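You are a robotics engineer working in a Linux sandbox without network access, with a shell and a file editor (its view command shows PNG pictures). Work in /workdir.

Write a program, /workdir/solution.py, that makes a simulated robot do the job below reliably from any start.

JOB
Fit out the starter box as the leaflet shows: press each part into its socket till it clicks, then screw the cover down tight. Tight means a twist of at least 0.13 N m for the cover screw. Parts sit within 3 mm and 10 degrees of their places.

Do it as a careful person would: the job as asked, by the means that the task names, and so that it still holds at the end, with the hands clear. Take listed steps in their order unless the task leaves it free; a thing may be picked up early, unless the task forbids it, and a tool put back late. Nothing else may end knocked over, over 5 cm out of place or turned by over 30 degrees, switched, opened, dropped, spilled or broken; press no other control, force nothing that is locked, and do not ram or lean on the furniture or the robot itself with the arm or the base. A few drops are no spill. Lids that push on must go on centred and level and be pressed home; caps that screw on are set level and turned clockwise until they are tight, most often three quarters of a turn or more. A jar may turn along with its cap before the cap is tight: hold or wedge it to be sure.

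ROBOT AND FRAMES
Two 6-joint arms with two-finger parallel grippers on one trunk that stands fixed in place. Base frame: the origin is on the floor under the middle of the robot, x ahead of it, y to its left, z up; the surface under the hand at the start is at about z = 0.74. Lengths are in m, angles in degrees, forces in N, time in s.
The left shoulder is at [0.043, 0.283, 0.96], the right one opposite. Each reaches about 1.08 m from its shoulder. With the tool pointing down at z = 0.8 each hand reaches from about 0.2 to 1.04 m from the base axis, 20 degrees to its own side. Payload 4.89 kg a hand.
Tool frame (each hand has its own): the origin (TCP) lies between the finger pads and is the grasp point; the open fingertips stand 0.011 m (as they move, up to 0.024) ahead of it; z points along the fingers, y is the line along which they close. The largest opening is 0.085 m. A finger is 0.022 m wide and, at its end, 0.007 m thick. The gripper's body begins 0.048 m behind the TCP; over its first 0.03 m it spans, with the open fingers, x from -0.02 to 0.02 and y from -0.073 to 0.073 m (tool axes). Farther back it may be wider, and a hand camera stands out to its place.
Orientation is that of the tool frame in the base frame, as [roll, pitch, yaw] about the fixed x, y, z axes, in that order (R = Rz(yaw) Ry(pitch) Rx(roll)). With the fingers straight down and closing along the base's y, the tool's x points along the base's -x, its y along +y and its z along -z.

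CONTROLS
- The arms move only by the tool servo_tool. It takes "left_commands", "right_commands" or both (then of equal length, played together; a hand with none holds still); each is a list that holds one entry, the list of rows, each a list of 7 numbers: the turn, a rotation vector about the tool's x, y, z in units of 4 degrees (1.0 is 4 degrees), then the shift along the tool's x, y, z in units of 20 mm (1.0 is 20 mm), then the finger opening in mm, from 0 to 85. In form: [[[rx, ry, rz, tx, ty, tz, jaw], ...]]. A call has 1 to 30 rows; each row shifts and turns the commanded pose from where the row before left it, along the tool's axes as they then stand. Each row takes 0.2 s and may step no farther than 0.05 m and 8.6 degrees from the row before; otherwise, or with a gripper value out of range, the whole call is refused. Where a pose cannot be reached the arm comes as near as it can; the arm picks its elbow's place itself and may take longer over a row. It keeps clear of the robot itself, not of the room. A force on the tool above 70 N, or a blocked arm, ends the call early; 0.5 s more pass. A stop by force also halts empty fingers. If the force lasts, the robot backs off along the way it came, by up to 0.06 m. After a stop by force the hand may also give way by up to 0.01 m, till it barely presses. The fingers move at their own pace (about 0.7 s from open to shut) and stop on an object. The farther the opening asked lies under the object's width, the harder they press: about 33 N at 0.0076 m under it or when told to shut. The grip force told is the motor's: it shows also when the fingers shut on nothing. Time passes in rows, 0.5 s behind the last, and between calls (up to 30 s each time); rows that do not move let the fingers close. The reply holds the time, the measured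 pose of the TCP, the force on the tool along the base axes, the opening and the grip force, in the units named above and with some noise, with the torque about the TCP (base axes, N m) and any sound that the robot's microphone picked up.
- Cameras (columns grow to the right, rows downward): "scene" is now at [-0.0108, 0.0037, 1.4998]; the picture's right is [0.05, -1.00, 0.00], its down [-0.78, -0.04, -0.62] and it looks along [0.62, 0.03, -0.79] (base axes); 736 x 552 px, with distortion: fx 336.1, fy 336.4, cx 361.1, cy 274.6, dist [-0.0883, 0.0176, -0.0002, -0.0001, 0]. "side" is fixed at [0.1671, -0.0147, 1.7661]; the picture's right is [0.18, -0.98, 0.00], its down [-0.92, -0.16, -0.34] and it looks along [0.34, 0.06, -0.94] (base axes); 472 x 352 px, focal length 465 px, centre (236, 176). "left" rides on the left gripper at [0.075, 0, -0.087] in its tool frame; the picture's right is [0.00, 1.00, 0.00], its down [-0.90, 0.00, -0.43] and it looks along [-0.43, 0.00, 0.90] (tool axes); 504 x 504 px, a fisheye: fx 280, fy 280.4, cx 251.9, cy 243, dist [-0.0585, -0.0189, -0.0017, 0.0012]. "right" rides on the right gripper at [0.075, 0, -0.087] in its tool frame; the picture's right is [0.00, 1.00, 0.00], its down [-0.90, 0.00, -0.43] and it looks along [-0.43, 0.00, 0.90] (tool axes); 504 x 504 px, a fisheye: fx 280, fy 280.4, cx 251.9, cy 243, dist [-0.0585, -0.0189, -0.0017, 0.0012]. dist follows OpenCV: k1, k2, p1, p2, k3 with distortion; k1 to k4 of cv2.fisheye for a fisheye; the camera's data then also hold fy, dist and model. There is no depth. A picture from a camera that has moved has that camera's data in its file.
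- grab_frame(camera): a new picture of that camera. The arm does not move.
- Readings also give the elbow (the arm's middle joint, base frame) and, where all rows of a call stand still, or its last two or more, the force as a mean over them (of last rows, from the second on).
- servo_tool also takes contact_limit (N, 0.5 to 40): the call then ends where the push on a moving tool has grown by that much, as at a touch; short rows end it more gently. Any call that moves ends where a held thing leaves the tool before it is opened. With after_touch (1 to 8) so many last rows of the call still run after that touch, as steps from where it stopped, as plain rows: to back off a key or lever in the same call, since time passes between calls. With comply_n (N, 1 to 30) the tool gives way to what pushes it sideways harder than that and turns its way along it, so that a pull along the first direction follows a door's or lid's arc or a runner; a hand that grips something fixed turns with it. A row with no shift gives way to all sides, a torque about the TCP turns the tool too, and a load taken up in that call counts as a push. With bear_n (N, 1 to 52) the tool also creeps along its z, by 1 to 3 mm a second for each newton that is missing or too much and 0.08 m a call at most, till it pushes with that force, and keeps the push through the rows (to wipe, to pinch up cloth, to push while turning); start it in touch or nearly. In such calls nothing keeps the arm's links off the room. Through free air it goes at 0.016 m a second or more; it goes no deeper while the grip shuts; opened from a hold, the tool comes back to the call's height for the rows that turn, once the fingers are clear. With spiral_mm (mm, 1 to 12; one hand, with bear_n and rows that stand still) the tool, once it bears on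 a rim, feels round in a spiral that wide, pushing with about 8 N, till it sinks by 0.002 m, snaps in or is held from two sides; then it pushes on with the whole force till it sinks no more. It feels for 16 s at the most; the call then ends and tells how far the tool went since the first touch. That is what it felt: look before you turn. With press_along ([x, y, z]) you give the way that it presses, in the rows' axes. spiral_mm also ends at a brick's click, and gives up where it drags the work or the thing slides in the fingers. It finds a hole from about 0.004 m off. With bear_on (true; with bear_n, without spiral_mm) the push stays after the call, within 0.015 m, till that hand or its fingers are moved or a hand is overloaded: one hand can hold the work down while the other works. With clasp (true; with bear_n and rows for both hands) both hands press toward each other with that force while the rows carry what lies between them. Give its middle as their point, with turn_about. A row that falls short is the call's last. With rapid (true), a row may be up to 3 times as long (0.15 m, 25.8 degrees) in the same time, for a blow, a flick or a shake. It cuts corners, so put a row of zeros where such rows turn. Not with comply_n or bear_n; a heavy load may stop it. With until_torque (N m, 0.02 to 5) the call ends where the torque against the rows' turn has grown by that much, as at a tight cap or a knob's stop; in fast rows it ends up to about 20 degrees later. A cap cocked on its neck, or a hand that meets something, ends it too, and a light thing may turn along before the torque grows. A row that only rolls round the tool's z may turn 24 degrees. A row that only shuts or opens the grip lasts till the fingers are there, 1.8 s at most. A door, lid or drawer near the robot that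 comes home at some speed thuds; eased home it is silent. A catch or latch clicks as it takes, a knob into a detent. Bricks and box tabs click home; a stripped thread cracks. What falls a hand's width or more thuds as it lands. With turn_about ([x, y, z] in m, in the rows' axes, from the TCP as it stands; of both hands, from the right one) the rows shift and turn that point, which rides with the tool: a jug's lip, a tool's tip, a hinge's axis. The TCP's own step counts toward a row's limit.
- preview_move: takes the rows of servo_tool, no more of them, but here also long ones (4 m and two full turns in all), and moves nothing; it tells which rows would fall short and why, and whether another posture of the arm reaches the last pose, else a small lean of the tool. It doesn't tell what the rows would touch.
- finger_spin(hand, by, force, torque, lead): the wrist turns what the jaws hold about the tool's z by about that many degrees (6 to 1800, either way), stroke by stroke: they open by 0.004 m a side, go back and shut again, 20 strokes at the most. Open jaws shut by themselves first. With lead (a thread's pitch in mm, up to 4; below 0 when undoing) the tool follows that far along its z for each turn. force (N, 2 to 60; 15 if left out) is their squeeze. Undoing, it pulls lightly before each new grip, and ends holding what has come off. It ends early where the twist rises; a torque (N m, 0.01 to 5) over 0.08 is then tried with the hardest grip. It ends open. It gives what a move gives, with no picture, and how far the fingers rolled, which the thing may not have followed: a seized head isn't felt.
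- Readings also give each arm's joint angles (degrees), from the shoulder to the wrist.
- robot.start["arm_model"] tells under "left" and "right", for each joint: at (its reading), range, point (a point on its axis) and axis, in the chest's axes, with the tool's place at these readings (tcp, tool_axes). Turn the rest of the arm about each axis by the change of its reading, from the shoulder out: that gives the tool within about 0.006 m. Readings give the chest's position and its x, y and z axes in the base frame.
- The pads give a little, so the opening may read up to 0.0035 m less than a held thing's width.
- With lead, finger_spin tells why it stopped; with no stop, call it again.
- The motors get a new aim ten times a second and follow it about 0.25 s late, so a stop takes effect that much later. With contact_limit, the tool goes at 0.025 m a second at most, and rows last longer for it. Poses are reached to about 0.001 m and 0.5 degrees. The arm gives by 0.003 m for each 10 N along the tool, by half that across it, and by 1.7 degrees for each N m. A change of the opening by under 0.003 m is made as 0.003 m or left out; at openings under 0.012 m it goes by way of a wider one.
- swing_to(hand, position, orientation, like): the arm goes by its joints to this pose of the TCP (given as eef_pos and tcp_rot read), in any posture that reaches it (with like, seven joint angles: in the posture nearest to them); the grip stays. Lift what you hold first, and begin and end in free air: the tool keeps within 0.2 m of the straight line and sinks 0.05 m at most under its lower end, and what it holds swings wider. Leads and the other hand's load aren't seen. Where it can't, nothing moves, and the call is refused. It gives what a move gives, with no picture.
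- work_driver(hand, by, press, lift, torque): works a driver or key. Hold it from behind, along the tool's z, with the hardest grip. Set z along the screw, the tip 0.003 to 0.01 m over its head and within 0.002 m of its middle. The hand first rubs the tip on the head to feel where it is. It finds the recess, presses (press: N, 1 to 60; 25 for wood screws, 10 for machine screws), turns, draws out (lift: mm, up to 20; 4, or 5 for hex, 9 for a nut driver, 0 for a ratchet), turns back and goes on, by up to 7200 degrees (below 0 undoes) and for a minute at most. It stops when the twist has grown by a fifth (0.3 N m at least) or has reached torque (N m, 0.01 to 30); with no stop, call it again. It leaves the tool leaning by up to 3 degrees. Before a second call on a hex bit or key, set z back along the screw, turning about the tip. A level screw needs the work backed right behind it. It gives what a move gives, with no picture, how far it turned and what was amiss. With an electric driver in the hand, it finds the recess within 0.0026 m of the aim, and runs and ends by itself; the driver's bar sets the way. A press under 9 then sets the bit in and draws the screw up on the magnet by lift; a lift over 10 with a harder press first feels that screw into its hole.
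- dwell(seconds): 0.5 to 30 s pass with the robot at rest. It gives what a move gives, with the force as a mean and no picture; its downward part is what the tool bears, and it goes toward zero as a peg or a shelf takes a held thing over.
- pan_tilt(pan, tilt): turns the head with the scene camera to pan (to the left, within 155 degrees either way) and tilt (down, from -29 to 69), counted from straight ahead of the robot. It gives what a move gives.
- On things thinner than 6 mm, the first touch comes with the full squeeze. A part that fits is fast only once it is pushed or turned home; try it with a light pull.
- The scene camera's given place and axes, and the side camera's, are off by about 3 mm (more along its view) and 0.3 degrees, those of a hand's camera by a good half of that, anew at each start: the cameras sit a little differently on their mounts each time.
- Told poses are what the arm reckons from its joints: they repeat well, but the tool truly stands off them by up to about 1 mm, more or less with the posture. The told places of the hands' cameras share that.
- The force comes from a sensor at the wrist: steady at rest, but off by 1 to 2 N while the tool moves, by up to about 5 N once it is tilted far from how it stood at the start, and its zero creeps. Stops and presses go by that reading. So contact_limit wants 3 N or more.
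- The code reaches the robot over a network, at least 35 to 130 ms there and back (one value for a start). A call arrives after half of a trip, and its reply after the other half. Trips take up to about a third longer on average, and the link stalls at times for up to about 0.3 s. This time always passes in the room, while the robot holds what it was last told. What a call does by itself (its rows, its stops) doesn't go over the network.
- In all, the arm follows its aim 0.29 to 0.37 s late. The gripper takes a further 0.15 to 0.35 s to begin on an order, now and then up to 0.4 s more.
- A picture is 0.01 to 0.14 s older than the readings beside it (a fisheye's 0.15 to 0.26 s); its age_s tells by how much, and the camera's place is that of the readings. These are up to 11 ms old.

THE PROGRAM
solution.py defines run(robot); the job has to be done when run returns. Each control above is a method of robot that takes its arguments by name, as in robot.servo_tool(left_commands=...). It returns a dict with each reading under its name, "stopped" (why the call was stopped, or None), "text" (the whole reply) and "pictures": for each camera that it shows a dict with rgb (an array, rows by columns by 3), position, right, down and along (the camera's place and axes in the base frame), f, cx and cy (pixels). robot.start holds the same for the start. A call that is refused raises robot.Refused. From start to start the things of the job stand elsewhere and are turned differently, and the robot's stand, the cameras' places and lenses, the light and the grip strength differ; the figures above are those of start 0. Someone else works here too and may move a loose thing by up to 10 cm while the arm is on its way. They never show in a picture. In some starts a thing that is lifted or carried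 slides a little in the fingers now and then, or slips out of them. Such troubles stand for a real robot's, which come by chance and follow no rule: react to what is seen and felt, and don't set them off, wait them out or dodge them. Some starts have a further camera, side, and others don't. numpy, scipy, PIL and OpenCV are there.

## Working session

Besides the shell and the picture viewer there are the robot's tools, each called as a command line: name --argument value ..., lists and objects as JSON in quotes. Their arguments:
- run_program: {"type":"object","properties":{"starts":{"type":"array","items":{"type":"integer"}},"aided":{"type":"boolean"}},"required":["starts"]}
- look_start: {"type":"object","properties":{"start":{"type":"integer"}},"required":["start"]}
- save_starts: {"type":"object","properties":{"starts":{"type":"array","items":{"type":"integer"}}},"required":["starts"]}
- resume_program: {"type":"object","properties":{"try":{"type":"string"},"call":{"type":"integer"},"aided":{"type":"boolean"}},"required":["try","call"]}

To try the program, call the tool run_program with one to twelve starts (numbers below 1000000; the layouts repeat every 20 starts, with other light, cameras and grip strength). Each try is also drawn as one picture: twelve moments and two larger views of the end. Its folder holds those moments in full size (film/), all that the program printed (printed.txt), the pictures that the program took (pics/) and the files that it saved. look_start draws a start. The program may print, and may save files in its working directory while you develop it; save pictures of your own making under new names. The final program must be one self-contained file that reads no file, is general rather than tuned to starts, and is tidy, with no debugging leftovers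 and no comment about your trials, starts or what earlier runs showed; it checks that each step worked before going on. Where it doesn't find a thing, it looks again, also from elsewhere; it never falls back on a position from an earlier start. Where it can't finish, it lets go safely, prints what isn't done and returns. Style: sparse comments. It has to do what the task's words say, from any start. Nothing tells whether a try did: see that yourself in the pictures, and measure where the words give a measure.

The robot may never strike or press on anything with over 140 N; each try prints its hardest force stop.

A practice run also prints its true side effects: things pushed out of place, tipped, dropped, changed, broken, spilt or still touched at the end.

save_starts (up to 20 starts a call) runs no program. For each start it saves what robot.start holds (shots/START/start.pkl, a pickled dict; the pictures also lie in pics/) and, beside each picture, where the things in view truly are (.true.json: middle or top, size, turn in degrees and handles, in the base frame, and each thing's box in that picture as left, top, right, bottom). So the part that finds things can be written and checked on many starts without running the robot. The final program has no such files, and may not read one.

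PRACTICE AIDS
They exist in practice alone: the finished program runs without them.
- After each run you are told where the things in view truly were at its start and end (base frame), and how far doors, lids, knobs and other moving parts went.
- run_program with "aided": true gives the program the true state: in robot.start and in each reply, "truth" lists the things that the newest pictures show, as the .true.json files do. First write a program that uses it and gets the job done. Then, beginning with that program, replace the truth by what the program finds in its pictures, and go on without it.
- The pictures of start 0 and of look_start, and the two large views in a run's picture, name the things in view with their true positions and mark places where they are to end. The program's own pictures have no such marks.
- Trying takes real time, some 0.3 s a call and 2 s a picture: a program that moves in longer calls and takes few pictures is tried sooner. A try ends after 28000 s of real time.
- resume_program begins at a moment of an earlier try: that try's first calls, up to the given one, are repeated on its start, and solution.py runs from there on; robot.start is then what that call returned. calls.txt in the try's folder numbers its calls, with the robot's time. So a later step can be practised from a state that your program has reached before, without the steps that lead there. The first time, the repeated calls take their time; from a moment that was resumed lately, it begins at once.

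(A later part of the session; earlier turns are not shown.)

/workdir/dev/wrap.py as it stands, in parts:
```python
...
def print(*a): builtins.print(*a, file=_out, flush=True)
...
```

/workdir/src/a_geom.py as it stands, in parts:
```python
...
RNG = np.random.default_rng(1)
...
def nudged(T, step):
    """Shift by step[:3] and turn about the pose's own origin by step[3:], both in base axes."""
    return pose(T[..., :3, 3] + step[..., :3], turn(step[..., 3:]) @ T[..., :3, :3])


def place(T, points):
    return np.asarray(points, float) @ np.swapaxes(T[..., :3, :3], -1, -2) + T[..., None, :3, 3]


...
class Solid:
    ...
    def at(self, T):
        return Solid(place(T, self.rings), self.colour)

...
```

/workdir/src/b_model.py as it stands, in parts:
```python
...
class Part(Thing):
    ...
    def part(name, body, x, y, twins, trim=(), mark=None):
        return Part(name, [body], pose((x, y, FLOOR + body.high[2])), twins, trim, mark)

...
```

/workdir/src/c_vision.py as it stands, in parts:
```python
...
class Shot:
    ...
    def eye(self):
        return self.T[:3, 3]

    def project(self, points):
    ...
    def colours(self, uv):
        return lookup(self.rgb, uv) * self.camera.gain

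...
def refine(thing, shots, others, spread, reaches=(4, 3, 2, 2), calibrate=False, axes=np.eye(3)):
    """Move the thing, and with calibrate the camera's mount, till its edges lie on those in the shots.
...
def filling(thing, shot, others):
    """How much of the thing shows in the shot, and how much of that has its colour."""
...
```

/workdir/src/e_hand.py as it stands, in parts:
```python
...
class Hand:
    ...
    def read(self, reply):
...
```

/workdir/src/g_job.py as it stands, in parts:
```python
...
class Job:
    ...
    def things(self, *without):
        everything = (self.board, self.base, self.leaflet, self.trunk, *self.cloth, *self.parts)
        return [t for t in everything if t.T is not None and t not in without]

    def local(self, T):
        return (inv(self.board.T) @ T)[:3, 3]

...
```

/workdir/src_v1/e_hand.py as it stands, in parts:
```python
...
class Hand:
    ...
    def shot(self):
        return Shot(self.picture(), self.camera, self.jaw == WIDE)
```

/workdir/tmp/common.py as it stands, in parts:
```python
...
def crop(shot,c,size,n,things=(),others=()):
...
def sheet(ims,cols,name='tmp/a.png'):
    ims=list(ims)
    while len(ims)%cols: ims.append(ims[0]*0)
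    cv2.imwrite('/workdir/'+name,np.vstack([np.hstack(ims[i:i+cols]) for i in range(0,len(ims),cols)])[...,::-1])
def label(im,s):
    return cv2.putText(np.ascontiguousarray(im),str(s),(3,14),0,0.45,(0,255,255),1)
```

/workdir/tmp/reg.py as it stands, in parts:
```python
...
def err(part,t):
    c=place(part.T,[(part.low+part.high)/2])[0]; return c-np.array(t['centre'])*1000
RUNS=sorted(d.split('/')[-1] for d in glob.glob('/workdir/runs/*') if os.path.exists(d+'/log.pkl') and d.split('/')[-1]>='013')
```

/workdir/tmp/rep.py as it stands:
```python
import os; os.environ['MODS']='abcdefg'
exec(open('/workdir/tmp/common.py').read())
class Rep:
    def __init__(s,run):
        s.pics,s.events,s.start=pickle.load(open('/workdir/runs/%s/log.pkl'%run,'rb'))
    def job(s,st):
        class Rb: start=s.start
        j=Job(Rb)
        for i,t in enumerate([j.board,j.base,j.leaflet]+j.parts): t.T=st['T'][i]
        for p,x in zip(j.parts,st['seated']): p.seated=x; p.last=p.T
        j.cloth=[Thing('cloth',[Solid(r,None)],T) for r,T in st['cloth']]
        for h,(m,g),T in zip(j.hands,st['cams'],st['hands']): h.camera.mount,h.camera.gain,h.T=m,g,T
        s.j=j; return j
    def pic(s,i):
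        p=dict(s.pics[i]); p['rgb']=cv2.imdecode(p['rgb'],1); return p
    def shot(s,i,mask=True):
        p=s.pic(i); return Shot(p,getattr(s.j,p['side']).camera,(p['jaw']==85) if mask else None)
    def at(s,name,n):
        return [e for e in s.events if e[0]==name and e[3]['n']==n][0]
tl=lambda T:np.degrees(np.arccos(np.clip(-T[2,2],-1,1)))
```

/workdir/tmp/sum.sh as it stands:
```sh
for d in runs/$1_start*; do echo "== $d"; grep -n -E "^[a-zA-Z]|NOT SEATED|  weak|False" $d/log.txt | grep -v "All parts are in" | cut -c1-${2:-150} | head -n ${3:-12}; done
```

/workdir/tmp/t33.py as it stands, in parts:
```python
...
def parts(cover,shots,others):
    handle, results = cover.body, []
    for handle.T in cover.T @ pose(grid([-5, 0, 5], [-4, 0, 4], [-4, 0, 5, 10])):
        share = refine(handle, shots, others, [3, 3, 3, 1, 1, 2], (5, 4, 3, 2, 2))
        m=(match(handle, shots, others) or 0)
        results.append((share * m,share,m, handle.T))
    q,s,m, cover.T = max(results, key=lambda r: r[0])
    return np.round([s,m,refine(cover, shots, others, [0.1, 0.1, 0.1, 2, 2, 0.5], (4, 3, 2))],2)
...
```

```bash
cd /workdir; bash tmp/sum.sh 016 170 40
```

```text
== runs/016_start10
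68:breaker: the grip missed
81:  t1031 #94 identify air switch n4 False q0.03 ev0.00 none (2s)
91:  t1155 #108 install NOT SEATED (19s)
== runs/016_start13
166:  t2218 #179 identify screw n4 False q0.22 ev0.00 none (1s)
168:  t2269 #187 identify screw n4 False q0.24 ev0.00 none (1s)
169:  t2286 #191 identify screw n4 False q0.20 ev0.00 none (6s)
171:  t2356 #199 identify screw n4 False q0.14 ev0.00 none (1s)
172:  t2374 #203 identify screw n4 False q0.10 ev0.00 none (7s)
173:  t2404 #207 identify screw n4 False q0.13 ev0.00 none (10s)
175:  t2462 #215 identify screw n4 False q0.14 ev0.00 none (1s)
176:  t2485 #219 identify screw n4 False q0.28 ev0.00 none (6s)
177:  t2514 #223 identify screw n4 False q0.09 ev0.00 none (10s)
178:  t2546 #227 identify screw n4 False q0.07 ev0.00 none (7s)
179:  t2575 #231 identify screw n4 False q0.14 ev0.00 none (6s)
181:  t2628 #239 identify screw n4 False q0.10 ev0.00 none (1s)
182:screw: it could not be made out
183:  t2654 #243 identify screw n4 False q0.28 ev0.00 none (7s)
184:  t2684 #247 identify screw n4 False q0.00 ev0.00 none (10s)
186:  t2741 #255 identify screw n4 False q0.13 ev0.00 none (1s)
187:  t2764 #259 identify screw n4 False q0.00 ev0.00 none (5s)
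188:  t2792 #263 identify screw n4 False q0.13 ev0.00 none (9s)
189:  t2822 #267 identify screw n4 False q0.17 ev0.00 none (7s)
190:  t2851 #271 identify screw n4 False q0.15 ev0.00 none (6s)
191:  t2879 #275 identify screw n4 False q0.18 ev0.00 none (7s)
192:  t2908 #279 identify screw n4 False q0.21 ev0.00 none (4s)
193:  t2934 #283 identify screw n4 False q0.19 ev0.00 none (6s)
194:screw: it was not found
200:  t3051 #296 identify screw n4 False q0.22 ev0.00 none (1s)
202:  t3101 #304 identify screw n4 False q0.25 ev0.00 none (1s)
203:  t3117 #308 identify screw n4 False q0.00 ev0.00 none (8s)
205:  t3189 #316 identify screw n4 False q0.17 ev0.00 none (1s)
206:  t3207 #320 identify screw n4 False q0.26 ev0.00 none (7s)
207:  t3237 #324 identify screw n4 False q0.17 ev0.00 none (10s)
209:  t3296 #332 identify screw n4 False q0.00 ev0.00 none (1s)
211:  t3345 #340 identify screw n4 False q0.07 ev0.00 none (1s)
212:screw: it could not be made out
213:  t3364 #344 identify screw n4 False q0.16 ev0.00 none (9s)
214:  t3396 #348 identify screw n4 False q0.00 ev0.00 none (11s)
216:  t3455 #356 identify screw n4 False q0.14 ev0.00 none (1s)
217:  t3479 #360 identify screw n4 False q0.00 ev0.00 none (8s)
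218:  t3510 #364 identify screw n4 False q0.68 ev0.00 none (10s)
219:  t3541 #368 identify screw n4 False q0.08 ev0.00 none (7s)
220:  t3569 #372 identify screw n4 False q0.12 ev0.00 none (6s)
== runs/016_start14
79:  t984 #86 identify capacitor n4 False q0.03 ev0.00 none (17s)
135:  t1721 #150 identify screw n4 False q0.22 ev0.00 none (1s)
137:  t1786 #158 identify screw n4 False q0.22 ev0.00 none (1s)
138:  t1801 #162 identify screw n4 False q0.09 ev0.00 none (4s)
140:  t1865 #170 identify screw n4 False q0.12 ev0.00 none (1s)
141:  t1889 #174 identify screw n4 False q0.26 ev0.00 none (3s)
150:  t2139 #188 identify screw n4 False q0.21 ev0.00 none (1s)
152:  t2185 #196 identify screw n4 False q0.22 ev0.00 none (1s)
154:  t2234 #204 identify screw n4 False q0.09 ev0.00 none (1s)
155:  t2257 #208 identify screw n4 False q0.20 ev0.00 none (3s)
156:  t2284 #212 identify screw n4 False q0.28 ev0.00 none (8s)
158:  t2340 #220 identify screw n4 False q0.19 ev0.00 none (1s)
159:  t2363 #224 identify screw n4 False q0.20 ev0.00 none (6s)
160:  t2391 #228 identify screw n4 False q0.10 ev0.00 none (8s)
162:  t2445 #236 identify screw n4 False q0.19 ev0.00 none (1s)
163:screw: it could not be made out
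164:  t2471 #240 identify screw n4 False q0.09 ev0.00 none (3s)
165:  t2497 #244 identify screw n4 False q0.14 ev0.00 none (7s)
166:  t2526 #248 identify screw n4 False q0.14 ev0.00 none (6s)
167:  t2553 #252 identify screw n4 False q0.20 ev0.00 none (6s)
169:  t2614 #259 identify screw n4 False q0.14 ev0.00 none (1s)
170:  t2637 #263 identify screw n4 False q0.18 ev0.00 none (4s)
171:  t2663 #267 identify screw n4 False q0.12 ev0.00 none (7s)
172:  t2692 #271 identify screw n4 False q0.25 ev0.00 none (7s)
173:  t2720 #275 identify screw n4 False q0.13 ev0.00 none (6s)
174:  t2746 #278 identify screw n3 False q0.00 ev0.00 none (4s)
176:  t2794 #286 identify screw n4 False q0.13 ev0.00 none (1s)
177:  t2812 #290 identify screw n4 False q0.43 ev0.00 none (4s)
178:  t2839 #294 identify screw n4 False q0.11 ev0.00 none (7s)
180:  t2892 #302 identify screw n4 False q0.13 ev0.00 none (1s)
181:  t2915 #306 identify screw n4 False q0.07 ev0.00 none (4s)
182:  t2941 #310 identify screw n4 False q0.10 ev0.00 none (8s)
183:  t2970 #314 identify screw n4 False q0.15 ev0.00 none (7s)
184:  t2999 #318 identify screw n4 False q0.13 ev0.00 none (7s)
185:  t3025 #321 identify screw n3 False q0.00 ev0.00 none (4s)
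186:  t3051 #325 identify screw n4 False q0.29 ev0.00 none (9s)
187:  t3078 #328 identify screw n3 False q0.00 ev0.00 none (3s)
188:screw: it was not found
194:  t3185 #341 identify screw n4 False q0.21 ev0.00 none (1s)
196:  t3232 #349 identify screw n4 False q0.23 ev0.00 none (1s)
== runs/016_start15
95:capacitor: it slipped out of the fingers
97:  t1171 #105 identify capacitor n0 False q0.20 ev0.00 none (0s)
98:  t1203 #108 identify capacitor n3 False q0.30 ev0.00 none (13s)
== runs/016_start17
65:breaker: the grip missed
155:  t2001 #167 identify screw n4 False q0.04 ev0.00 none (1s)
158:screw: there is no room to grip it
160:screw: there is no room to grip it
162:screw: there is no room to grip it
164:screw: there is no room to grip it
166:screw: there is no room to grip it
168:screw: there is no room to grip it
170:screw: there is no room to grip it
172:screw: there is no room to grip it
174:screw: there is no room to grip it
176:screw: there is no room to grip it
178:screw: there is no room to grip it
180:screw: there is no room to grip it
182:screw: there is no room to grip it
184:screw: there is no room to grip it
186:screw: there is no room to grip it
188:screw: there is no room to grip it
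190:screw: there is no room to grip it
192:screw: there is no room to grip it
194:screw: there is no room to grip it
195:Traceback (most recent call last):
206:Stopped: the screw could not be put in
207:Not done: screw
```

```bash
cd /workdir && cat > tmp/t39.py <<'E'
exec(open('/workdir/tmp/reg.py').read())
ims=[]
for run,ns in (('016_start13',[179,187]),('016_start14',[150,158]),('016_start17',[167,171,175])):
    r=Rep(run)
    for n in ns:
        try: e=r.at('identify',n)
        except IndexError: continue
        j=r.job(e[2]); part=j.parts[e[1][0]]; shots=[r.shot(i) for i in range(n-4,n)]
        ts=[t for p in r.pics[n-4:n] for t in p['truth'] or [] if t['name']=='cover screw']
        ref=part.T if part.T is not None else e[3]['T'][3+e[1][0]]
        t=min(ts[::-1],key=lambda t:np.linalg.norm(np.array(t['centre'])*1000-ref[:3,3]))
        part.T=ref; print(run,n,j.local(ref),err(part,t),t.get('tilt'),[s.camera.gain for s in shots[:1]],r.pics[n-1]['side'])
        part.body.T=ref; o=j.things(part); sh=refine(part.body,shots,o,[3,3,3,6,6,6]); print('   share %.2f'%sh,[np.round(filling(part.body,s,o),2) for s in shots])
        for s in shots:
            ims.append(label(crop(s,ref[:3,3],70,200,[part.body]),'%s %d'%(run[-2:],n)))
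            print('      ',s.colours(s.project(place(part.body.T,[(0,0,6),(5,0,6),(-5,0,6)]))).round(0).tolist())
sheet(ims,8)
E
python tmp/t39.py; sed -n 128,150p runs/016_start14/log.txt | cut -c1-170;  sed -n 150,160p runs/016_start17/log.txt | cut -c1-170
```

```text
016_start13 179 [ 1.1  98.46 86.38] [1.38 0.83 0.64] 0 [array([1.29, 1.28, 1.17], dtype=float32)] left
   share 0.37 [array([1.  , 0.48]), array([1.  , 0.84]), array([1.  , 0.35]), array([1.  , 0.58])]
       [[138.0, 136.0, 120.0], [143.0, 140.0, 124.0], [136.0, 134.0, 117.0]]
       [[66.0, 66.0, 56.0], [67.0, 64.0, 57.0], [65.0, 63.0, 55.0]]
       [[198.0, 191.0, 167.0], [201.0, 194.0, 169.0], [202.0, 196.0, 170.0]]
       [[105.0, 100.0, 92.0], [98.0, 94.0, 86.0], [104.0, 101.0, 91.0]]
016_start13 187 [ 1.22 99.15 85.26] [ 1.48  1.52 -0.48] 0 [array([1.29, 1.28, 1.17], dtype=float32)] left
   share 0.36 [array([1.  , 0.55]), array([1.  , 0.35]), array([1.  , 0.87]), array([1.  , 0.49])]
       [[104.0, 99.0, 91.0], [104.0, 102.0, 92.0], [108.0, 103.0, 94.0]]
       [[181.0, 175.0, 152.0], [176.0, 170.0, 148.0], [183.0, 176.0, 153.0]]
       [[68.0, 66.0, 55.0], [66.0, 64.0, 56.0], [68.0, 67.0, 57.0]]
       [[149.0, 144.0, 126.0], [149.0, 148.0, 129.0], [140.0, 140.0, 122.0]]
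016_start14 150 [-47. 147.  23.] [-0.15 -0.79  0.28] 0 [array([1.22, 1.17, 1.14], dtype=float32)] left
   share 0.41 [array([1.  , 0.41]), array([1.  , 0.85]), array([1.  , 0.42]), array([0.88, 0.51])]
       [[149.0, 148.0, 143.0], [144.0, 143.0, 138.0], [153.0, 151.0, 145.0]]
       [[66.0, 63.0, 61.0], [64.0, 63.0, 61.0], [65.0, 63.0, 61.0]]
       [[119.0, 116.0, 112.0], [118.0, 116.0, 112.0], [118.0, 113.0, 108.0]]
       [[76.0, 76.0, 75.0], [76.0, 74.0, 75.0], [76.0, 75.0, 75.0]]
016_start14 158 [-45.01 148.67  23.49] [1.83 0.88 0.77] 0 [array([1.22, 1.17, 1.14], dtype=float32)] left
   share 0.37 [array([1.  , 0.45]), array([0.77, 0.41]), array([1.  , 0.86]), array([1.  , 0.42])]
       [[91.0, 90.0, 92.0], [91.0, 92.0, 92.0], [92.0, 92.0, 92.0]]
       [[81.0, 78.0, 76.0], [82.0, 81.0, 79.0], [83.0, 80.0, 79.0]]
       [[72.0, 72.0, 69.0], [73.0, 70.0, 68.0], [73.0, 72.0, 69.0]]
       [[148.0, 147.0, 142.0], [142.0, 140.0, 135.0], [155.0, 153.0, 146.0]]
016_start17 167 [ -0.71 -96.87  86.1 ] [17.16 40.98 66.03] 180 [array([1.05, 1.03, 1.  ], dtype=float32)] right
   share 0.20 [array([1.  , 0.07]), array([1.  , 0.01]), array([1., 0.]), array([1., 0.])]
       [[136.0, 139.0, 127.0], [114.0, 121.0, 101.0], [132.0, 145.0, 124.0]]
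       [[162.0, 159.0, 150.0], [137.0, 141.0, 127.0], [204.0, 198.0, 184.0]]
       [[250.0, 209.0, 140.0], [243.0, 199.0, 131.0], [252.0, 211.0, 141.0]]
       [[244.0, 207.0, 147.0], [245.0, 207.0, 147.0], [180.0, 174.0, 135.0]]
016_start17 171 [ -17.42 -137.81    6.36] [ 0.58 -0.02  1.29] 180 [array([1.05, 1.03, 1.  ], dtype=float32)] right
   share 0.76 [array([0., 0.]), array([1.  , 0.63]), array([1.  , 0.55]), array([1.  , 0.67])]
       [[112.0, 121.0, 110.0], [114.0, 122.0, 112.0], [110.0, 115.0, 102.0]]
       [[87.0, 85.0, 76.0], [194.0, 187.0, 170.0], [66.0, 62.0, 55.0]]
       [[57.0, 57.0, 51.0], [51.0, 48.0, 41.0], [125.0, 123.0, 110.0]]
       [[133.0, 127.0, 113.0], [121.0, 116.0, 107.0], [88.0, 84.0, 76.0]]
016_start17 175 [ -17.42 -137.81    6.36] [ 0.58 -0.02  1.29] 180 [array([1.05, 1.03, 1.  ], dtype=float32)] right
   share 0.61 [array([1.  , 0.59]), array([1.  , 0.71]), array([1.  , 0.61]), array([0.94, 0.59])]
       [[43.0, 37.0, 27.0], [51.0, 43.0, 33.0], [39.0, 34.0, 23.0]]
       [[38.0, 32.0, 24.0], [34.0, 28.0, 21.0], [58.0, 55.0, 47.0]]
       [[109.0, 106.0, 96.0], [58.0, 57.0, 52.0], [146.0, 142.0, 127.0]]
       [[106.0, 104.0, 93.0], [190.0, 188.0, 172.0], [65.0, 63.0, 57.0]]
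  t1616 #141 choose w18 merit 12.1 tilt 0>0 up[-0. -0.  1.] hold[ 0.   0.  -7.5] room 6.0 6.0 (0s)
  t1634 #142 grip left w18.0 (0s)
      t1655 l [  1.1   0.1 113.1] F[ 0.9  1.6 -2.1] w18.0 | stopped in row 28 (left hand): TOUCH; the commanded pose now | 
  t1655 #142 bring_in high 8.6 (0s)
      t1659 l [  0.1  -0.5 105.1] F[ 0.1  1.3 -1.3] w18.0 | stopped in row 6 (left hand): it sank and bears again, or is | 
  t1662 #142 install  (0s)
  t1689 #146 identify cover n4 True q0.54 ev0.00 [ 0.7 -0.2 85.5] up[-0.  0.  1.] err[ 0.1 -0.8 -0.7] tilt 0/0 (4s)
  t1721 #150 identify screw n4 False q0.22 ev0.00 none (1s)
  t1745 #154 identify screw n4 True q0.29 ev0.00 [-45.  148.7  23.5] up[ 0. -0.  1.] err[1.8 0.9 0.8] tilt 0/0 (4s)
  t1786 #158 identify screw n4 False q0.22 ev0.00 none (1s)
  t1801 #162 identify screw n4 False q0.09 ev0.00 none (4s)
  t1828 #166 identify screw n4 True q0.16 ev1.26 [ 230.7 -149.7   38.2] up[-0.9  0.3  0. ] err[279.1  -1.9  23. ] tilt 90/0 (7s)
  t1865 #170 identify screw n4 False q0.12 ev0.00 none (1s)
  t1889 #174 identify screw n4 False q0.26 ev0.00 none (3s)
  t1914 #178 identify screw n4 True q0.12 ev0.42 [-42.4 139.1  37.6] up[ 0.7 -0.2  0.7] err[  3.7 -14.   17.1] tilt 46/0 (8s)
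  t1948 #182 identify screw n4 True q0.38 ev-2.00 [-45.3 146.7  25.3] up[0. 0. 1.] err[ 1.5 -1.1  2.5] tilt 0/0 (1s)
  t1948 #182 choose w21 merit 10.2 tilt 0>0 up[ 0. -0.  1.] hold[ 0.  0. -9.] room 4.0 6.0 (1s)
  t1969 #183 grip left w22.1 (0s)
  t1981 #184 follow_base [1.4 1.4 1.2] tilt 0.2 | ['[ 25.7 138.8 179.2] up[0. 0. 1.] err[1.5 1.3 2.4] tilt 0/0'] (0s)
      t1991 l [  1.6 100.5 107.4] F[1.3 1.4 0.6] w22.1 | stopped in row 10 (left hand): TOUCH; the commanded pose now | 
  t1991 #184 bring_in high 1.1 (0s)
  t2120 #184 install  (1s)
  t2139 #188 identify screw n4 False q0.21 ev0.00 none (1s)
  t1948 #163 follow_base [-0.3  1.2  0.2] tilt 0.1 | ['[ 22.1 -57.4 179.5] up[-0. -0.  1.] err[-0.2 -0.5  0.4] tilt 0/1'] (0s)
      t1958 r [ -0.8 -96.5 105.2] F[ 0.9 -2.5 -0.9] w21.5 | stopped in row 11 (right hand): TOUCH; the commanded pose no | 
  t1958 #163 bring_in high 0.1 (1s)
      t1979 r [ -2.9 -95.7 104.2] F[ 1.4 -0.9 -0.4] w0.0 | the grip shut on nothing | 
  t1980 #163 install  (1s)
  t2001 #167 identify screw n4 False q0.04 ev0.00 none (1s)
  t2017 #171 identify screw n4 True q0.60 ev5.92 [ -17.4 -137.8    6.4] up[-0.  0. -1.] err[ 0.6 -0.   1.3] tilt 180/180 (1s)
  t2036 #175 identify screw n4 True q0.48 ev7.79 [ -17.2 -137.5    5.9] up[-0.  0. -1.] err[0.8 0.3 0.8] tilt 180/180 (1s)
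screw: there is no room to grip it
  t2055 #179 identify screw n4 True q0.52 ev6.29 [ -17.3 -137.4    6.4] up[ 0.  0. -1.] err[0.7 0.3 1.3] tilt 180/180 (1s)
screw: there is no room to grip it
```

View /workdir/tmp/a.png

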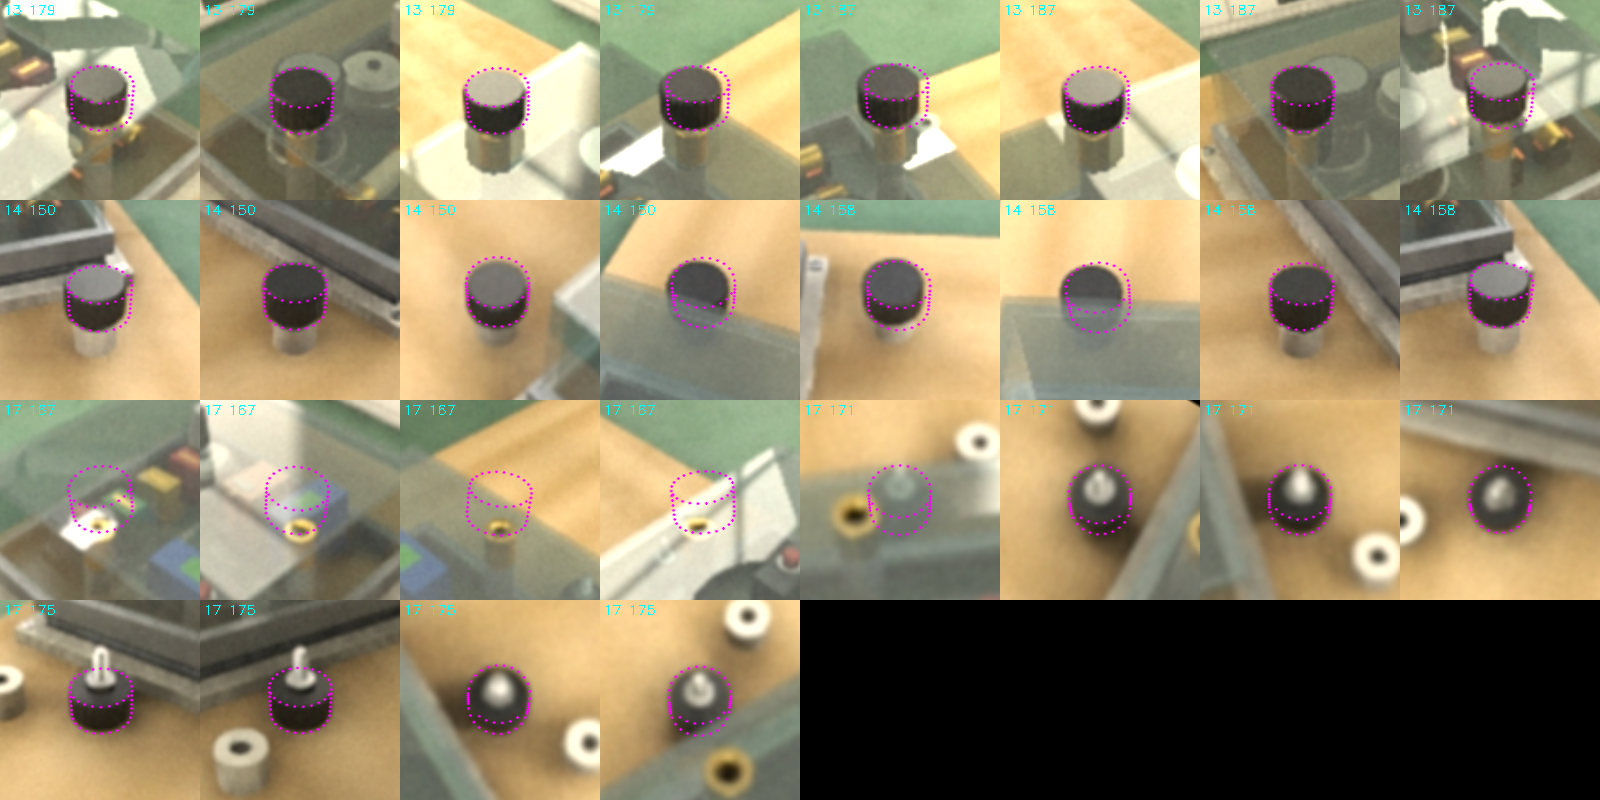

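```bash
cd /workdir && grep -v "False" runs/016_start14/log.txt | sed -n '150,400p' | grep -v "identify screw n4 True q0.[012]" | cut -c1-200 | head -70
```

```text
screw: it was not found
  t3124 #336 identify screw n4 True q0.33 ev-2.00 [-0.6 97.3 87.3] up[-0.  0.  1.] err[-0.5 -2.3  1.5] tilt 0/0 (1s)
  t3124 #336 choose w21 merit 12.4 tilt 0>0 up[ 0. -0.  1.] hold[ 0.   0.  -7.5] room 4.4 6.0 (0s)
  t3140 #337 grip left w22.1 (0s)
      t3164 l [  0.1  98.4 103.6] F[1.4 0.9 0.4] w32.4 | the twist at the wrist rose to the torque asked for | 
  t3503 #388 identify screw n3 True q0.00 ev-0.36 [ -58.2 -128.9   63. ] up[ 0.3 -0.9 -0. ] err[-11.7  17.9  47.8] tilt 90/0 (5s)
screw: it could not be made out
screw: it was not found
  t3890 #446 identify screw n4 True q0.52 ev1.33 [197.9 -41.2  69.9] up[-1.  0. -0.] err[ 199.4 -131.6   -7.3] tilt 90/0 (4s)
  t3966 #458 identify screw n4 True q0.32 ev-2.00 [-0.9 97.3 87.1] up[ 0. -0.  1.] err[-0.8 -1.3  2.4] tilt 0/0 (1s)
  t3966 #458 choose w21 merit 15.2 tilt 0>0 up[-0. -0.  1.] hold[ 0.   0.  -7.5] room 4.2 6.0 (0s)
  t3982 #459 grip left w22.1 (0s)
      t3985 l [ -1.   96.1 196.8] F[ 2.   1.3 -0.9] w0.0 | stopped in row 4 (left hand): the held thing left the tool;  | 
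screw: it slipped out of the fingers
  t4109 #479 choose w21 merit 14.9 tilt 33>45 up[ 0. -0.  1.] hold[-0.9 -7.4 -3.2] room 6.0 4.7 (3s)
      t4135 l [ 12.6 128.2 120.4] F[ 1.9 -1.9  0.2] w37.2 | stopped in row 14 (left hand): TOUCH; the commanded pose now | 
screw: something is in the way of the fingers
screw: it could not be made out
  t4674 #562 identify screw n3 True q0.00 ev0.00 [ -53.4 -157.7   32.6] up[0.1 0.4 0.9] err[-2.8 -2.  10.4] tilt 23/0 (3s)
screw: it was not found
  t5051 #619 identify screw n3 True q0.00 ev0.00 [ -52.9 -157.2   32.5] up[-0.6  0.2  0.8] err[-0.7 -0.6 11.5] tilt 40/0 (4s)
screw: it could not be made out
screw: it was not found
  t5632 #705 identify screw n4 True q0.31 ev1.28 [ -1.3 124.2  98.6] up[-0.  0.  1.] err[-0.4  0.6  0.8] tilt 0/3 (1s)
  t5632 #705 choose w21 merit 20.9 tilt 0>0 up[0. 0. 1.] hold[ 0.  0. -9.] room 6.0 6.0 (1s)
  t5652 #706 grip left w22.3 (0s)
SLID screw [-0.6  1.3  0.2] 29.6
screw: it has shifted in the fingers
      t5664 l [-42.  135.9 114.4] F[-1.2  5.2 -8.5] w22.1 | stopped in row 27 (left hand): the force on the tool passed  | 
screw: stopped in row 27 (left hand): the force on the tool passed its limit at 81 N (the readings are from after the stop); the commanded pose is now the measured one
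      t5667 l [-42.3 139.  115.6] F[-1.3  1.3 -3.6] w22.1 | stopped in row 7 (left hand): the force on the tool passed i | 
screw: stopped in row 7 (left hand): the force on the tool passed its limit at 79 N (the readings are from after the stop); the commanded pose is now the measured one
      t5671 l [-41.2 139.2 115.2] F[-0.6 -3.4 -4.9] w22.1 | stopped in row 7 (left hand): the force on the tool passed i | 
screw: stopped in row 7 (left hand): the force on the tool passed its limit at 94 N (the readings are from after the stop); the commanded pose is now the measured one
      t5674 l [-41.1 138.5 115.1] F[-1.  -3.3 -4.7] w22.1 | stopped in row 7 (left hand): the force on the tool passed i | 
screw: stopped in row 7 (left hand): the force on the tool passed its limit at 98 N (the readings are from after the stop); the commanded pose is now the measured one
      t5678 l [-40.9 138.7 115.2] F[-0.8 -2.1 -7.9] w22.1 | stopped in row 7 (left hand): the force on the tool passed i | 
screw: stopped in row 7 (left hand): the force on the tool passed its limit at 100 N (the readings are from after the stop); the commanded pose is now the measured one
      t5681 l [-40.9 139.1 114.9] F[-0.6 -3.7 -4.4] w22.1 | stopped in row 7 (left hand): the force on the tool passed i | 
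screw: stopped in row 7 (left hand): the force on the tool passed its limit at 101 N (the readings are from after the stop); the commanded pose is now the measured one
      t5684 l [-41.5 137.7 115.4] F[-0.4 -0.8 -5.4] w22.1 | stopped in row 7 (left hand): the force on the tool passed i | 
screw: stopped in row 7 (left hand): the force on the tool passed its limit at 80 N (the readings are from after the stop); the commanded pose is now the measured one
Traceback (most recent call last):
  File "solution.py", line 1577, in work
    try: _work(self)
         ~~~~~^^^^^^
  File "solution.py", line 1484, in work
    self.fit_in(part)
    ~~~~~~~~~~~^^^^^^
  File "solution.py", line 1467, in fit_in
    raise Setback(f'the {part.name} could not be put in')
<run_path>.Setback: the screw could not be put in

Stopped: the screw could not be put in
      t5688 l [-40.8 137.9 115.2] F[-1.2 -2.3 -4.9] w22.1 | stopped in row 7 (left hand): the force on the tool passed i | 
The hands could not be cleared: stopped in row 7 (left hand): the force on the tool passed its limit at 93 N (the readings are from after the stop); the commanded pose is now the measured one
Not done: screw, screw
```

```bash
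cd /workdir && cat > tmp/t40.py <<'E'
exec(open('/workdir/tmp/reg.py').read())
for run in RUNS[int(sys.argv[1])::2]:
    r=Rep(run)
    for e in r.events:
        if e[0]!='find_base': continue
        n=e[3]['n']; j=r.job(e[3]); shots=[r.shot(i) for i in range(n-4,n)]; cam=shots[0].camera
        T0,M0=j.base.T,cam.mount; f=lambda M:np.r_[M[:3,3],Rotation.from_matrix(M[:3,:3]).as_rotvec(degrees=True)].round(2)
        s0=refine(j.base,shots,[],[0.01]*6,(2,)); res=[]; t0=time.time()
        for k in range(24):
            cam.mount=nudged(np.eye(4),RNG.normal(size=6)*[2,2,2.5,.2,.2,.2]); j.base.T=nudged(T0,RNG.normal(size=6)*[1,1,1,0,0,.2])
            res.append((refine(j.base, shots, [], [5, 5, 3, 0, 0, 2], (6, 5, 4, 3, 2, 2, 2), calibrate=True),cam.mount,j.base.T))
        b=max(res,key=lambda r:r[0])
        print(run,r.pics[n-1]['side'][0],'%.2f'%s0,f(M0),'| %.2f (%2d)'%(b[0],sum(x[0]>b[0]-.02 for x in res)),f(b[1]),(b[2]-T0)[:3,3].round(1),'%.0fs'%(time.time()-t0),flush=True)
E
export OMP_NUM_THREADS=1; (timeout 570 python tmp/t40.py 0 > tmp/o1 2>&1 & timeout 570 python tmp/t40.py 1 > tmp/o2 2>&1; wait); cat tmp/o1 tmp/o2 | sort
```

```text
013_start0 l 0.67 [ 1.28  0.57 -0.16 -0.01  0.19 -0.18] | 0.68 (11) [ 1.27  0.58 -0.16 -0.01  0.2  -0.2 ] [0. 0. 0.] 5s
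013_start0 r 0.66 [ 0.77 -0.91  2.23  0.08  0.09 -0.13] | 0.66 ( 7) [ 0.78 -0.87  2.23  0.1   0.09 -0.12] [ 0. -0.  0.] 5s
013_start1 l 0.67 [-0.23 -0.22 -3.25 -0.05  0.13 -0.17] | 0.67 ( 7) [-0.23 -0.21 -3.26 -0.05  0.13 -0.16] [-0. -0.  0.] 5s
013_start1 r 0.64 [ 1.18  0.47 -3.27 -0.13  0.2   0.08] | 0.67 ( 9) [ 1.2   1.21 -3.81 -0.03  0.18  0.16] [-0.1 -0.   0.7] 5s
013_start2 l 0.66 [ 0.    0.35  0.37 -0.26  0.18  0.07] | 0.66 ( 7) [ 0.03  0.35  0.38 -0.25  0.18  0.07] [ 0. -0. -0.] 5s
013_start2 r 0.65 [-0.61  1.96  0.32  0.01  0.15 -0.35] | 0.65 (13) [-0.61  1.96  0.32  0.01  0.15 -0.36] [0. 0. 0.] 6s
013_start3 l 0.66 [-1.35 -0.8   0.69 -0.21  0.34  0.05] | 0.66 (10) [-1.29 -0.81  0.7  -0.21  0.33  0.05] [-0. -0. -0.] 5s
013_start3 r 0.69 [ 0.31  0.99 -0.29  0.02 -0.01  0.06] | 0.69 (17) [ 0.3   0.98 -0.28  0.02 -0.01  0.05] [ 0.  0. -0.] 6s
014_start4 l 0.70 [-0.48 -1.56  2.    0.12  0.2  -0.02] | 0.70 (10) [-0.48 -1.56  2.    0.12  0.2  -0.03] [-0. -0. -0.] 6s
014_start4 r 0.68 [-0.49  1.65  2.87 -0.1   0.36 -0.12] | 0.68 ( 6) [-0.47  1.68  2.86 -0.09  0.35 -0.12] [-0. -0.  0.] 5s
014_start5 l 0.68 [-0.89 -1.16 -1.88 -0.09  0.3  -0.24] | 0.68 (13) [-0.91 -1.15 -1.88 -0.08  0.31 -0.24] [ 0. -0.  0.] 6s
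014_start5 r 0.71 [-0.22  0.75 -0.71 -0.16  0.03  0.21] | 0.71 ( 9) [-0.22  0.75 -0.71 -0.16  0.03  0.2 ] [-0.  0.  0.] 6s
014_start6 l 0.68 [ 1.05  0.84 -0.38 -0.2   0.01 -0.18] | 0.68 (11) [ 1.06  0.87 -0.38 -0.19 -0.   -0.17] [-0. -0.  0.] 6s
014_start6 r 0.68 [ 0.26  1.3   3.67 -0.13  0.04 -0.15] | 0.68 ( 6) [ 0.25  1.31  3.67 -0.13  0.05 -0.14] [0. 0. 0.] 6s
014_start7 l 0.64 [ 0.44  0.83 -3.51  0.19  0.28 -0.42] | 0.64 (12) [ 0.46  0.84 -3.52  0.19  0.28 -0.44] [0. 0. 0.] 6s
014_start7 r 0.68 [-0.03 -0.73  2.83 -0.11  0.28 -0.16] | 0.68 ( 8) [-0.   -0.76  2.83 -0.12  0.27 -0.17] [-0. -0. -0.] 6s
014_start8 l 0.67 [-0.61  0.14 -1.94 -0.09  0.14 -0.36] | 0.67 (17) [-0.66  0.13 -1.94 -0.09  0.16 -0.37] [0. 0. 0.] 6s
014_start8 r 0.68 [ 0.01  1.57 -3.05 -0.01  0.05 -0.33] | 0.68 (13) [ 0.02  1.55 -3.05 -0.02  0.05 -0.33] [-0. -0. -0.] 6s
014_start9 l 0.67 [ 0.55  1.06  1.   -0.09 -0.15 -0.04] | 0.67 (10) [ 0.58  1.06  1.   -0.09 -0.16 -0.02] [-0. -0.  0.] 6s
014_start9 r 0.69 [ 0.06  0.88 -1.26 -0.08  0.04  0.22] | 0.69 (14) [ 0.06  0.87 -1.27 -0.09  0.04  0.22] [-0. -0.  0.] 6s
015_start11 l 0.67 [-0.31  0.97 -0.96 -0.05  0.    0.16] | 0.67 (10) [-0.31  0.97 -0.96 -0.05  0.    0.15] [-0.  0.  0.] 6s
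015_start11 r 0.70 [-0.28 -1.18  2.61  0.08 -0.11  0.09] | 0.70 (10) [-0.29 -1.17  2.61  0.08 -0.11  0.08] [ 0.  0. -0.] 6s
015_start12 l 0.67 [ 1.25  0.27 -0.29 -0.06 -0.05 -0.19] | 0.67 (10) [ 1.3   0.28 -0.29 -0.06 -0.07 -0.16] [ 0. -0. -0.] 6s
015_start12 r 0.67 [-0.86  1.59 -0.6  -0.14  0.17 -0.01] | 0.67 ( 9) [-0.88  1.61 -0.6  -0.13  0.18 -0.03] [0. 0. 0.] 6s
015_start13 l 0.59 [ 0.28  0.5  -1.48 -0.21 -0.1   0.05] | 0.69 ( 6) [-1.64 -0.63 -1.91 -0.11  0.02 -0.1 ] [-1.6 -1.6 -0.3] 6s
015_start13 r 0.62 [-0.36 -0.31 -0.69  0.01  0.28 -0.03] | 0.62 (12) [-0.32 -0.32 -0.69  0.01  0.26 -0.02] [-0. -0.  0.] 6s
015_start15 l 0.62 [ 0.16  1.31 -0.12 -0.14 -0.09  0.05] | 0.62 (10) [ 0.15  1.29 -0.11 -0.14 -0.08  0.04] [ 0.  0. -0.] 6s
015_start15 r 0.67 [ 0.23  1.39  0.2  -0.01  0.09  0.1 ] | 0.67 (10) [ 0.22  1.39  0.2  -0.01  0.09  0.1 ] [-0. -0.  0.] 6s
015_start16 l 0.68 [-0.28 -1.12 -0.07 -0.02  0.09 -0.23] | 0.68 (10) [-0.29 -1.12 -0.07 -0.02  0.09 -0.23] [-0.  0. -0.] 6s
015_start16 r 0.68 [ 0.05 -0.95 -0.72 -0.06  0.11 -0.05] | 0.68 (11) [ 0.03 -0.96 -0.72 -0.06  0.11 -0.06] [-0.  0. -0.] 6s
016_start10 l 0.64 [-0.39 -0.81  3.69 -0.06 -0.04 -0.02] | 0.64 ( 8) [-0.39 -0.81  3.69 -0.06 -0.04 -0.03] [-0.  0. -0.] 6s
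016_start10 r 0.69 [-0.58  0.8  -2.66 -0.3   0.15  0.13] | 0.69 (10) [-0.57  0.79 -2.66 -0.3   0.15  0.12] [-0.  0.  0.] 6s
016_start13 l 0.59 [ 0.11  0.61 -1.43 -0.19 -0.02 -0.03] | 0.69 ( 9) [-1.73 -0.6  -1.88 -0.11  0.08 -0.2 ] [-1.6 -1.6 -0.3] 6s
016_start13 r 0.63 [-0.04 -0.25 -0.89 -0.01  0.2  -0.1 ] | 0.63 (10) [-0.04 -0.25 -0.89 -0.01  0.19 -0.1 ] [-0. -0.  0.] 6s
016_start14 l 0.56 [-0.71  1.12 -3.57  0.03  0.1   0.22] | 0.68 ( 7) [-2.38 -0.02 -4.07  0.12  0.16  0.09] [-1.6 -1.6 -0.2] 6s
016_start14 r 0.68 [ 0.25 -0.3  -1.3  -0.04  0.35 -0.22] | 0.68 ( 7) [ 0.26 -0.29 -1.3  -0.04  0.34 -0.22] [-0. -0.  0.] 6s
016_start15 l 0.62 [ 0.15  1.35 -0.28 -0.15 -0.06  0.04] | 0.62 ( 8) [ 0.1   1.37 -0.28 -0.15 -0.05  0.04] [0. 0. 0.] 6s
016_start15 r 0.67 [ 0.24  1.5   0.14 -0.01  0.08  0.11] | 0.67 (10) [ 0.21  1.45  0.16 -0.02  0.1   0.09] [ 0.  0. -0.] 6s
016_start17 l 0.70 [-0.95 -0.77  3.77  0.08  0.01  0.11] | 0.70 ( 8) [-0.92 -0.78  3.77  0.08 -0.    0.13] [-0. -0. -0.] 6s
016_start17 r 0.60 [ 0.12  0.02 -2.17  0.04 -0.04 -0.24] | 0.60 ( 8) [ 0.07  0.05 -2.18  0.05 -0.02 -0.26] [0. 0. 0.] 6s
```

```bash
cd /workdir && for f in runs/01[56]*/log.txt; do grep -B4 -E "twist at|on nothing" $f | grep -E "choose w21|bring_in|twist|nothing|sank" | sed -E 's/F\[.*\] w/w/; s/the twist at.*/TWIST/; s/\| stopped.*sank.*/SANK/' | tr -s ' ' | tr '\n' ';' | cut -c1-400; echo " $f"; done; grep -E "choose w21" runs/01[56]*/log.txt | sed -E 's/.*hold/hold/' | cut -c1-24 | sort | uniq -c; grep -n -B3 -A2 finger_spin runs/016_start17/calls.txt
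```

```text
 runs/015_start10/log.txt
 t2561 #199 choose w21 merit 10.1 tilt 0>0 up[0. 0. 1.] hold[ 0. 0. -6.] room 4.9 6.0 (0s); t2609 l [ 0.5 98.4 104.5] w32.3 | TWIST; t2849 #214 choose w21 merit 9.9 tilt 0>0 up[0. 0. 1.] hold[ 0. 0. -4.5] room 5.2 6.0 (0s); t2894 r [ 1. -98.3 104.8] w32.3 | TWIST;
 runs/015_start11/log.txt
 t2319 #182 choose w21 merit 9.9 tilt 0>0 up[0. 0. 1.] hold[ 0. 0. -4.5] room 5.0 6.0 (0s); t2364 l [ 0.4 98.9 104.4] w32.3 | TWIST; t2612 #197 choose w21 merit 10.0 tilt 0>0 up[0. 0. 1.] hold[ 0. 0. -6.] room 4.0 6.0 (0s); t2669 r [ -0.4 -98. 103.1] w32.3 | TWIST;
 runs/015_start12/log.txt
 runs/015_start13/log.txt
 runs/015_start14/log.txt
 runs/015_start15/log.txt
 t2749 #233 choose w21 merit 9.9 tilt 0>0 up[0. 0. 1.] hold[ 0. 0. -4.5] room 4.1 6.0 (0s); t2786 l [ -0.4 98.6 102.9] w32.5 | TWIST; t3054 #248 choose w21 merit 9.9 tilt 0>0 up[0. 0. 1.] hold[ 0. 0. -4.5] room 5.3 6.0 (0s); t3090 r [ -1.8 -98.9 104.5] w32.5 | TWIST;
 runs/015_start16/log.txt
 runs/015_start17/log.txt
 t2010 #174 choose w21 merit 9.9 tilt 0>0 up[-0. -0. 1.] hold[ 0. 0. -4.5] room 4.7 6.0 (0s); t2060 l [ -0. 97.5 104.5] w32.4 | TWIST; t2297 #189 choose w21 merit 9.9 tilt 0>0 up[-0. -0. 1.] hold[ 0. 0. -6.] room 3.9 6.0 (0s); t2325 r [ -0.6 -98.4 102.8] w32.4 | TWIST;
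 runs/016_start10/log.txt
 t2984 #291 choose w21 merit 12.7 tilt 0>0 up[-0. -0. 1.] hold[ 0. 0. -6.] room 5.3 6.0 (0s); t3028 l [ -0.6 97.4 104.6] w32.5 | TWIST; t6669 #810 choose w21 merit 10.0 tilt 0>0 up[-0. 0. 1.] hold[ 0. -0. -6.] room 4.6 6.0 (0s); t6730 r [ -0. -98.3 104.3] w32.5 | TWIST;
 runs/016_start13/log.txt
 t3124 #336 choose w21 merit 12.4 tilt 0>0 up[ 0. -0. 1.] hold[ 0. 0. -7.5] room 4.4 6.0 (0s); t3164 l [ 0.1 98.4 103.6] w32.4 | TWIST;
 runs/016_start14/log.txt
 t1952 #163 choose w21 merit 9.8 tilt 0>0 up[0. 0. 1.] hold[ 0. -0. -4.5] room 3.9 6.0 (0s); t1985 l [ 0.7 97.2 104.1] w32.6 | TWIST; t2227 #178 choose w21 merit 9.9 tilt 0>0 up[-0. -0. 1.] hold[ 0. 0. -4.5] room 5.3 6.0 (0s); t2268 r [ 0.3 -98.3 105.7] w32.6 | TWIST;
 runs/016_start15/log.txt
 t1836 #152 choose w21 merit 9.9 tilt 0>0 up[0. 0. 1.] hold[ 0. 0. -4.5] room 5.2 6.0 (0s); t1868 l [ -0.2 98.9 104.5] w32.6 | TWIST; t1958 #163 bring_in high 0.1 (1s); t1979 r [ -2.9 -95.7 104.2] w0.0 | the grip shut on nothing | ;
 runs/016_start17/log.txt
      7 hold[ 0.   0.  -4.5] roo
      2 hold[ 0.   0.  -7.5] roo
      1 hold[ 0.  -0.  -4.5] roo
      1 hold[ 0.  0. -6.] room 3
      2 hold[ 0.  0. -6.] room 4
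      1 hold[ 0.  0. -6.] room 5
      6 hold[ 0.  0. -9.] room 4
      7 hold[ 0.  0. -9.] room 5
      2 hold[ 0.  0. -9.] room 6
      1 hold[ 0. -0. -6.] room 4
      1 hold[ 0. -0. -9.] room 4
      1 hold[ 0.2  7.4 -3.2] roo
      1 hold[ 3.5 -3.4 -2.4] roo
      1 hold[-0.9 -7.4 -3.2] roo
      1 hold[-2.7 -1.6 -3.2] roo
685-685 1685.1 s servo_tool
686-686 1686.4 s servo_tool
687-687 1689.3 s servo_tool
688:688 1754.6 s finger_spin
689:689 1816.6 s finger_spin
690-690 1817.9 s servo_tool
691-691 1819.4 s servo_tool
--
706-706 1847.0 s servo_tool
707-707 1850.5 s servo_tool
708-708 1851.8 s servo_tool
709:709 1868.2 s finger_spin
710-710 1869.5 s servo_tool
711-711 1871.4 s servo_tool
--
746-746 1954.5 s servo_tool
747-747 1955.8 s servo_tool
748-748 1958.4 s servo_tool
749:749 1978.7 s finger_spin
750-750 1980.0 s servo_tool
751-751 1981.9 s servo_tool
```

```bash
cd /workdir && cat > solution.py <<'E'
import numpy as np
def run(robot):
    def show(tag):
        o=robot.grab_frame(camera='right')
        print(tag,[(t['centre'],t.get('tilt'),t.get('yaw')) for t in o['truth'] if t['name']=='cover screw' and t['centre'][1]<0],[t['centre'] for t in o['truth'] if t['name'].startswith('starter')])
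    show('start')
    for k in range(7):
        o=robot.finger_spin(hand='right',by=90,force=15,torque=0.18,lead=1.0)
        print(o['stopped'],o['right_eef_pos'],o['right_gripper_width'],o['text'][:300].replace('\n',' ') if k==0 else '')
        show(k)
E
```

```text
(no output)
```

resume_program --try "016_start17" --call 748 --aided true

```text
start 17: the program ran to its end; ended at 1980 s after 15 calls; force stops 0; side effects: none; picture: runs/017_start17/film.png
truly, at the start (base frame, m): starter cover middle [0.62, 0.24, 0.798], turned 0.0 degrees; start capacitor middle [0.713, -0.024, 0.774], turned -113.0 degrees; air switch middle [0.606, -0.165, 0.771], turned -53.0 degrees; start relay middle [0.793, -0.31, 0.751], turned -150.0 degrees; surge module middle [0.668, -0.388, 0.749], turned 44.0 degrees; overload breaker middle [0.668, -0.148, 0.765], turned 170.0 degrees; red jumper middle [0.467, -0.341, 0.747], turned 121.0 degrees; yellow jumper middle [0.456, -0.116, 0.747], turned -169.0 degrees; green jumper middle [0.477, -0.225, 0.747], turned 32.0 degrees; cartridge fuse middle [0.62, -0.267, 0.768], turned 0.0 degrees; cartridge fuse middle [0.62, -0.321, 0.768], turned 0.0 degrees; cover screw middle [0.548, 0.142, 0.772], turned -90.0 degrees; cover screw middle [0.548, -0.16, 0.772], turned -90.0 degrees; starter base middle [0.595, -0.005, 0.793], turned -90.0 degrees; starter kit board middle [0.62, -0.005, 0.755], turned -90.0 degrees; shop towel middle [0.696, -0.532, 0.756], its own corners [[0.722, -0.554, 0.741], [0.756, -0.465, 0.772], [0.716, -0.425, 0.741], [0.598, -0.639, 0.741]], 27% lying open
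truly, at the end (base frame, m): starter cover middle [0.594, -0.004, 0.812], turned 90.0 degrees; start capacitor middle [0.624, 0.06, 0.795], turned -147.0 degrees; air switch middle [0.618, 0.006, 0.783], turned -89.0 degrees; start relay middle [0.623, -0.042, 0.788], turned -89.0 degrees; surge module middle [0.625, -0.078, 0.79], turned -90.0 degrees; overload breaker middle [0.561, -0.081, 0.788], turned -91.0 degrees; red jumper middle [0.561, 0.006, 0.781], turned 90.0 degrees; yellow jumper middle [0.561, -0.022, 0.781], turned -89.0 degrees; green jumper middle [0.561, -0.05, 0.781], turned -90.0 degrees; cartridge fuse middle [0.551, 0.054, 0.78], turned 90.0 degrees; cartridge fuse middle [0.58, 0.054, 0.78], turned 90.0 degrees; cover screw middle [0.594, 0.094, 0.834], turned 131.0 degrees; cover screw middle [1.034, -0.49, 0.751], turned -155.0 degrees; starter base middle [0.595, -0.004, 0.793], turned -90.0 degrees; starter kit board middle [0.62, -0.005, 0.755], turned -90.0 degrees; starter box leaflet middle [0.906, 0.029, 0.873], turned -93.0 degrees
start [([0.595, -0.102, 0.841], 0, 50.0)] [[0.594, -0.004, 0.812], [0.595, -0.004, 0.793], [0.62, -0.005, 0.755], [0.906, 0.029, 0.873]]
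None [0.595, -0.102, 0.8645] 0.0318 time: 1966.1 left_eef_pos: [0.3594, 0.4385, 1.0508] left_tcp_rot: [179.7, -0.2, -179.8] left_wrist_force: [-0.9, 0.4, 0.3] left_mean force: [-0.96, 0.38, 0.36] left_ft_torque: [-0.05, -0.12, 0.02] left_gripper_width: 0.0851 left_finger_force: 0.1 left_joint angles: [-29.7, -31.5, 0.0, 125.8, 94.3, 9
0 [([0.839, -0.295, 0.751], 90, 134.0)] [[0.594, -0.004, 0.812], [0.595, -0.004, 0.793], [0.62, -0.005, 0.755], [0.906, 0.029, 0.873]]
the jaws are shut, and hold nothing [0.595, -0.102, 0.8645] 0.0 
1 [([1.034, -0.49, 0.751], 119, -155.0)] [[0.594, -0.004, 0.812], [0.595, -0.004, 0.793], [0.62, -0.005, 0.755], [0.906, 0.029, 0.873]]
the jaws are shut, and hold nothing [0.595, -0.102, 0.8645] 0.0 
2 [([1.034, -0.49, 0.751], 119, -155.0)] [[0.594, -0.004, 0.812], [0.595, -0.004, 0.793], [0.62, -0.005, 0.755], [0.906, 0.029, 0.873]]
the jaws are shut, and hold nothing [0.595, -0.102, 0.8645] 0.0 
3 [([1.034, -0.49, 0.751], 119, -155.0)] [[0.594, -0.004, 0.812], [0.595, -0.004, 0.793], [0.62, -0.005, 0.755], [0.906, 0.029, 0.873]]
the jaws are shut, and hold nothing [0.595, -0.102, 0.8645] 0.0 
4 [([1.034, -0.49, 0.751], 119, -155.0)] [[0.594, -0.004, 0.812], [0.595, -0.004, 0.793], [0.62, -0.005, 0.755], [0.906, 0.029, 0.873]]
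the jaws are shut, and hold nothing [0.595, -0.102, 0.8645] 0.0 
5 [([1.034, -0.49, 0.751], 119, -155.0)] [[0.594, -0.004, 0.812], [0.595, -0.004, 0.793], [0.62, -0.005, 0.755], [0.906, 0.029, 0.873]]
the jaws are shut, and hold nothing [0.595, -0.102, 0.8645] 0.0 
6 [([1.034, -0.49, 0.751], 119, -155.0)] [[0.594, -0.004, 0.812], [0.595, -0.004, 0.793], [0.62, -0.005, 0.755], [0.906, 0.029, 0.873]]
```

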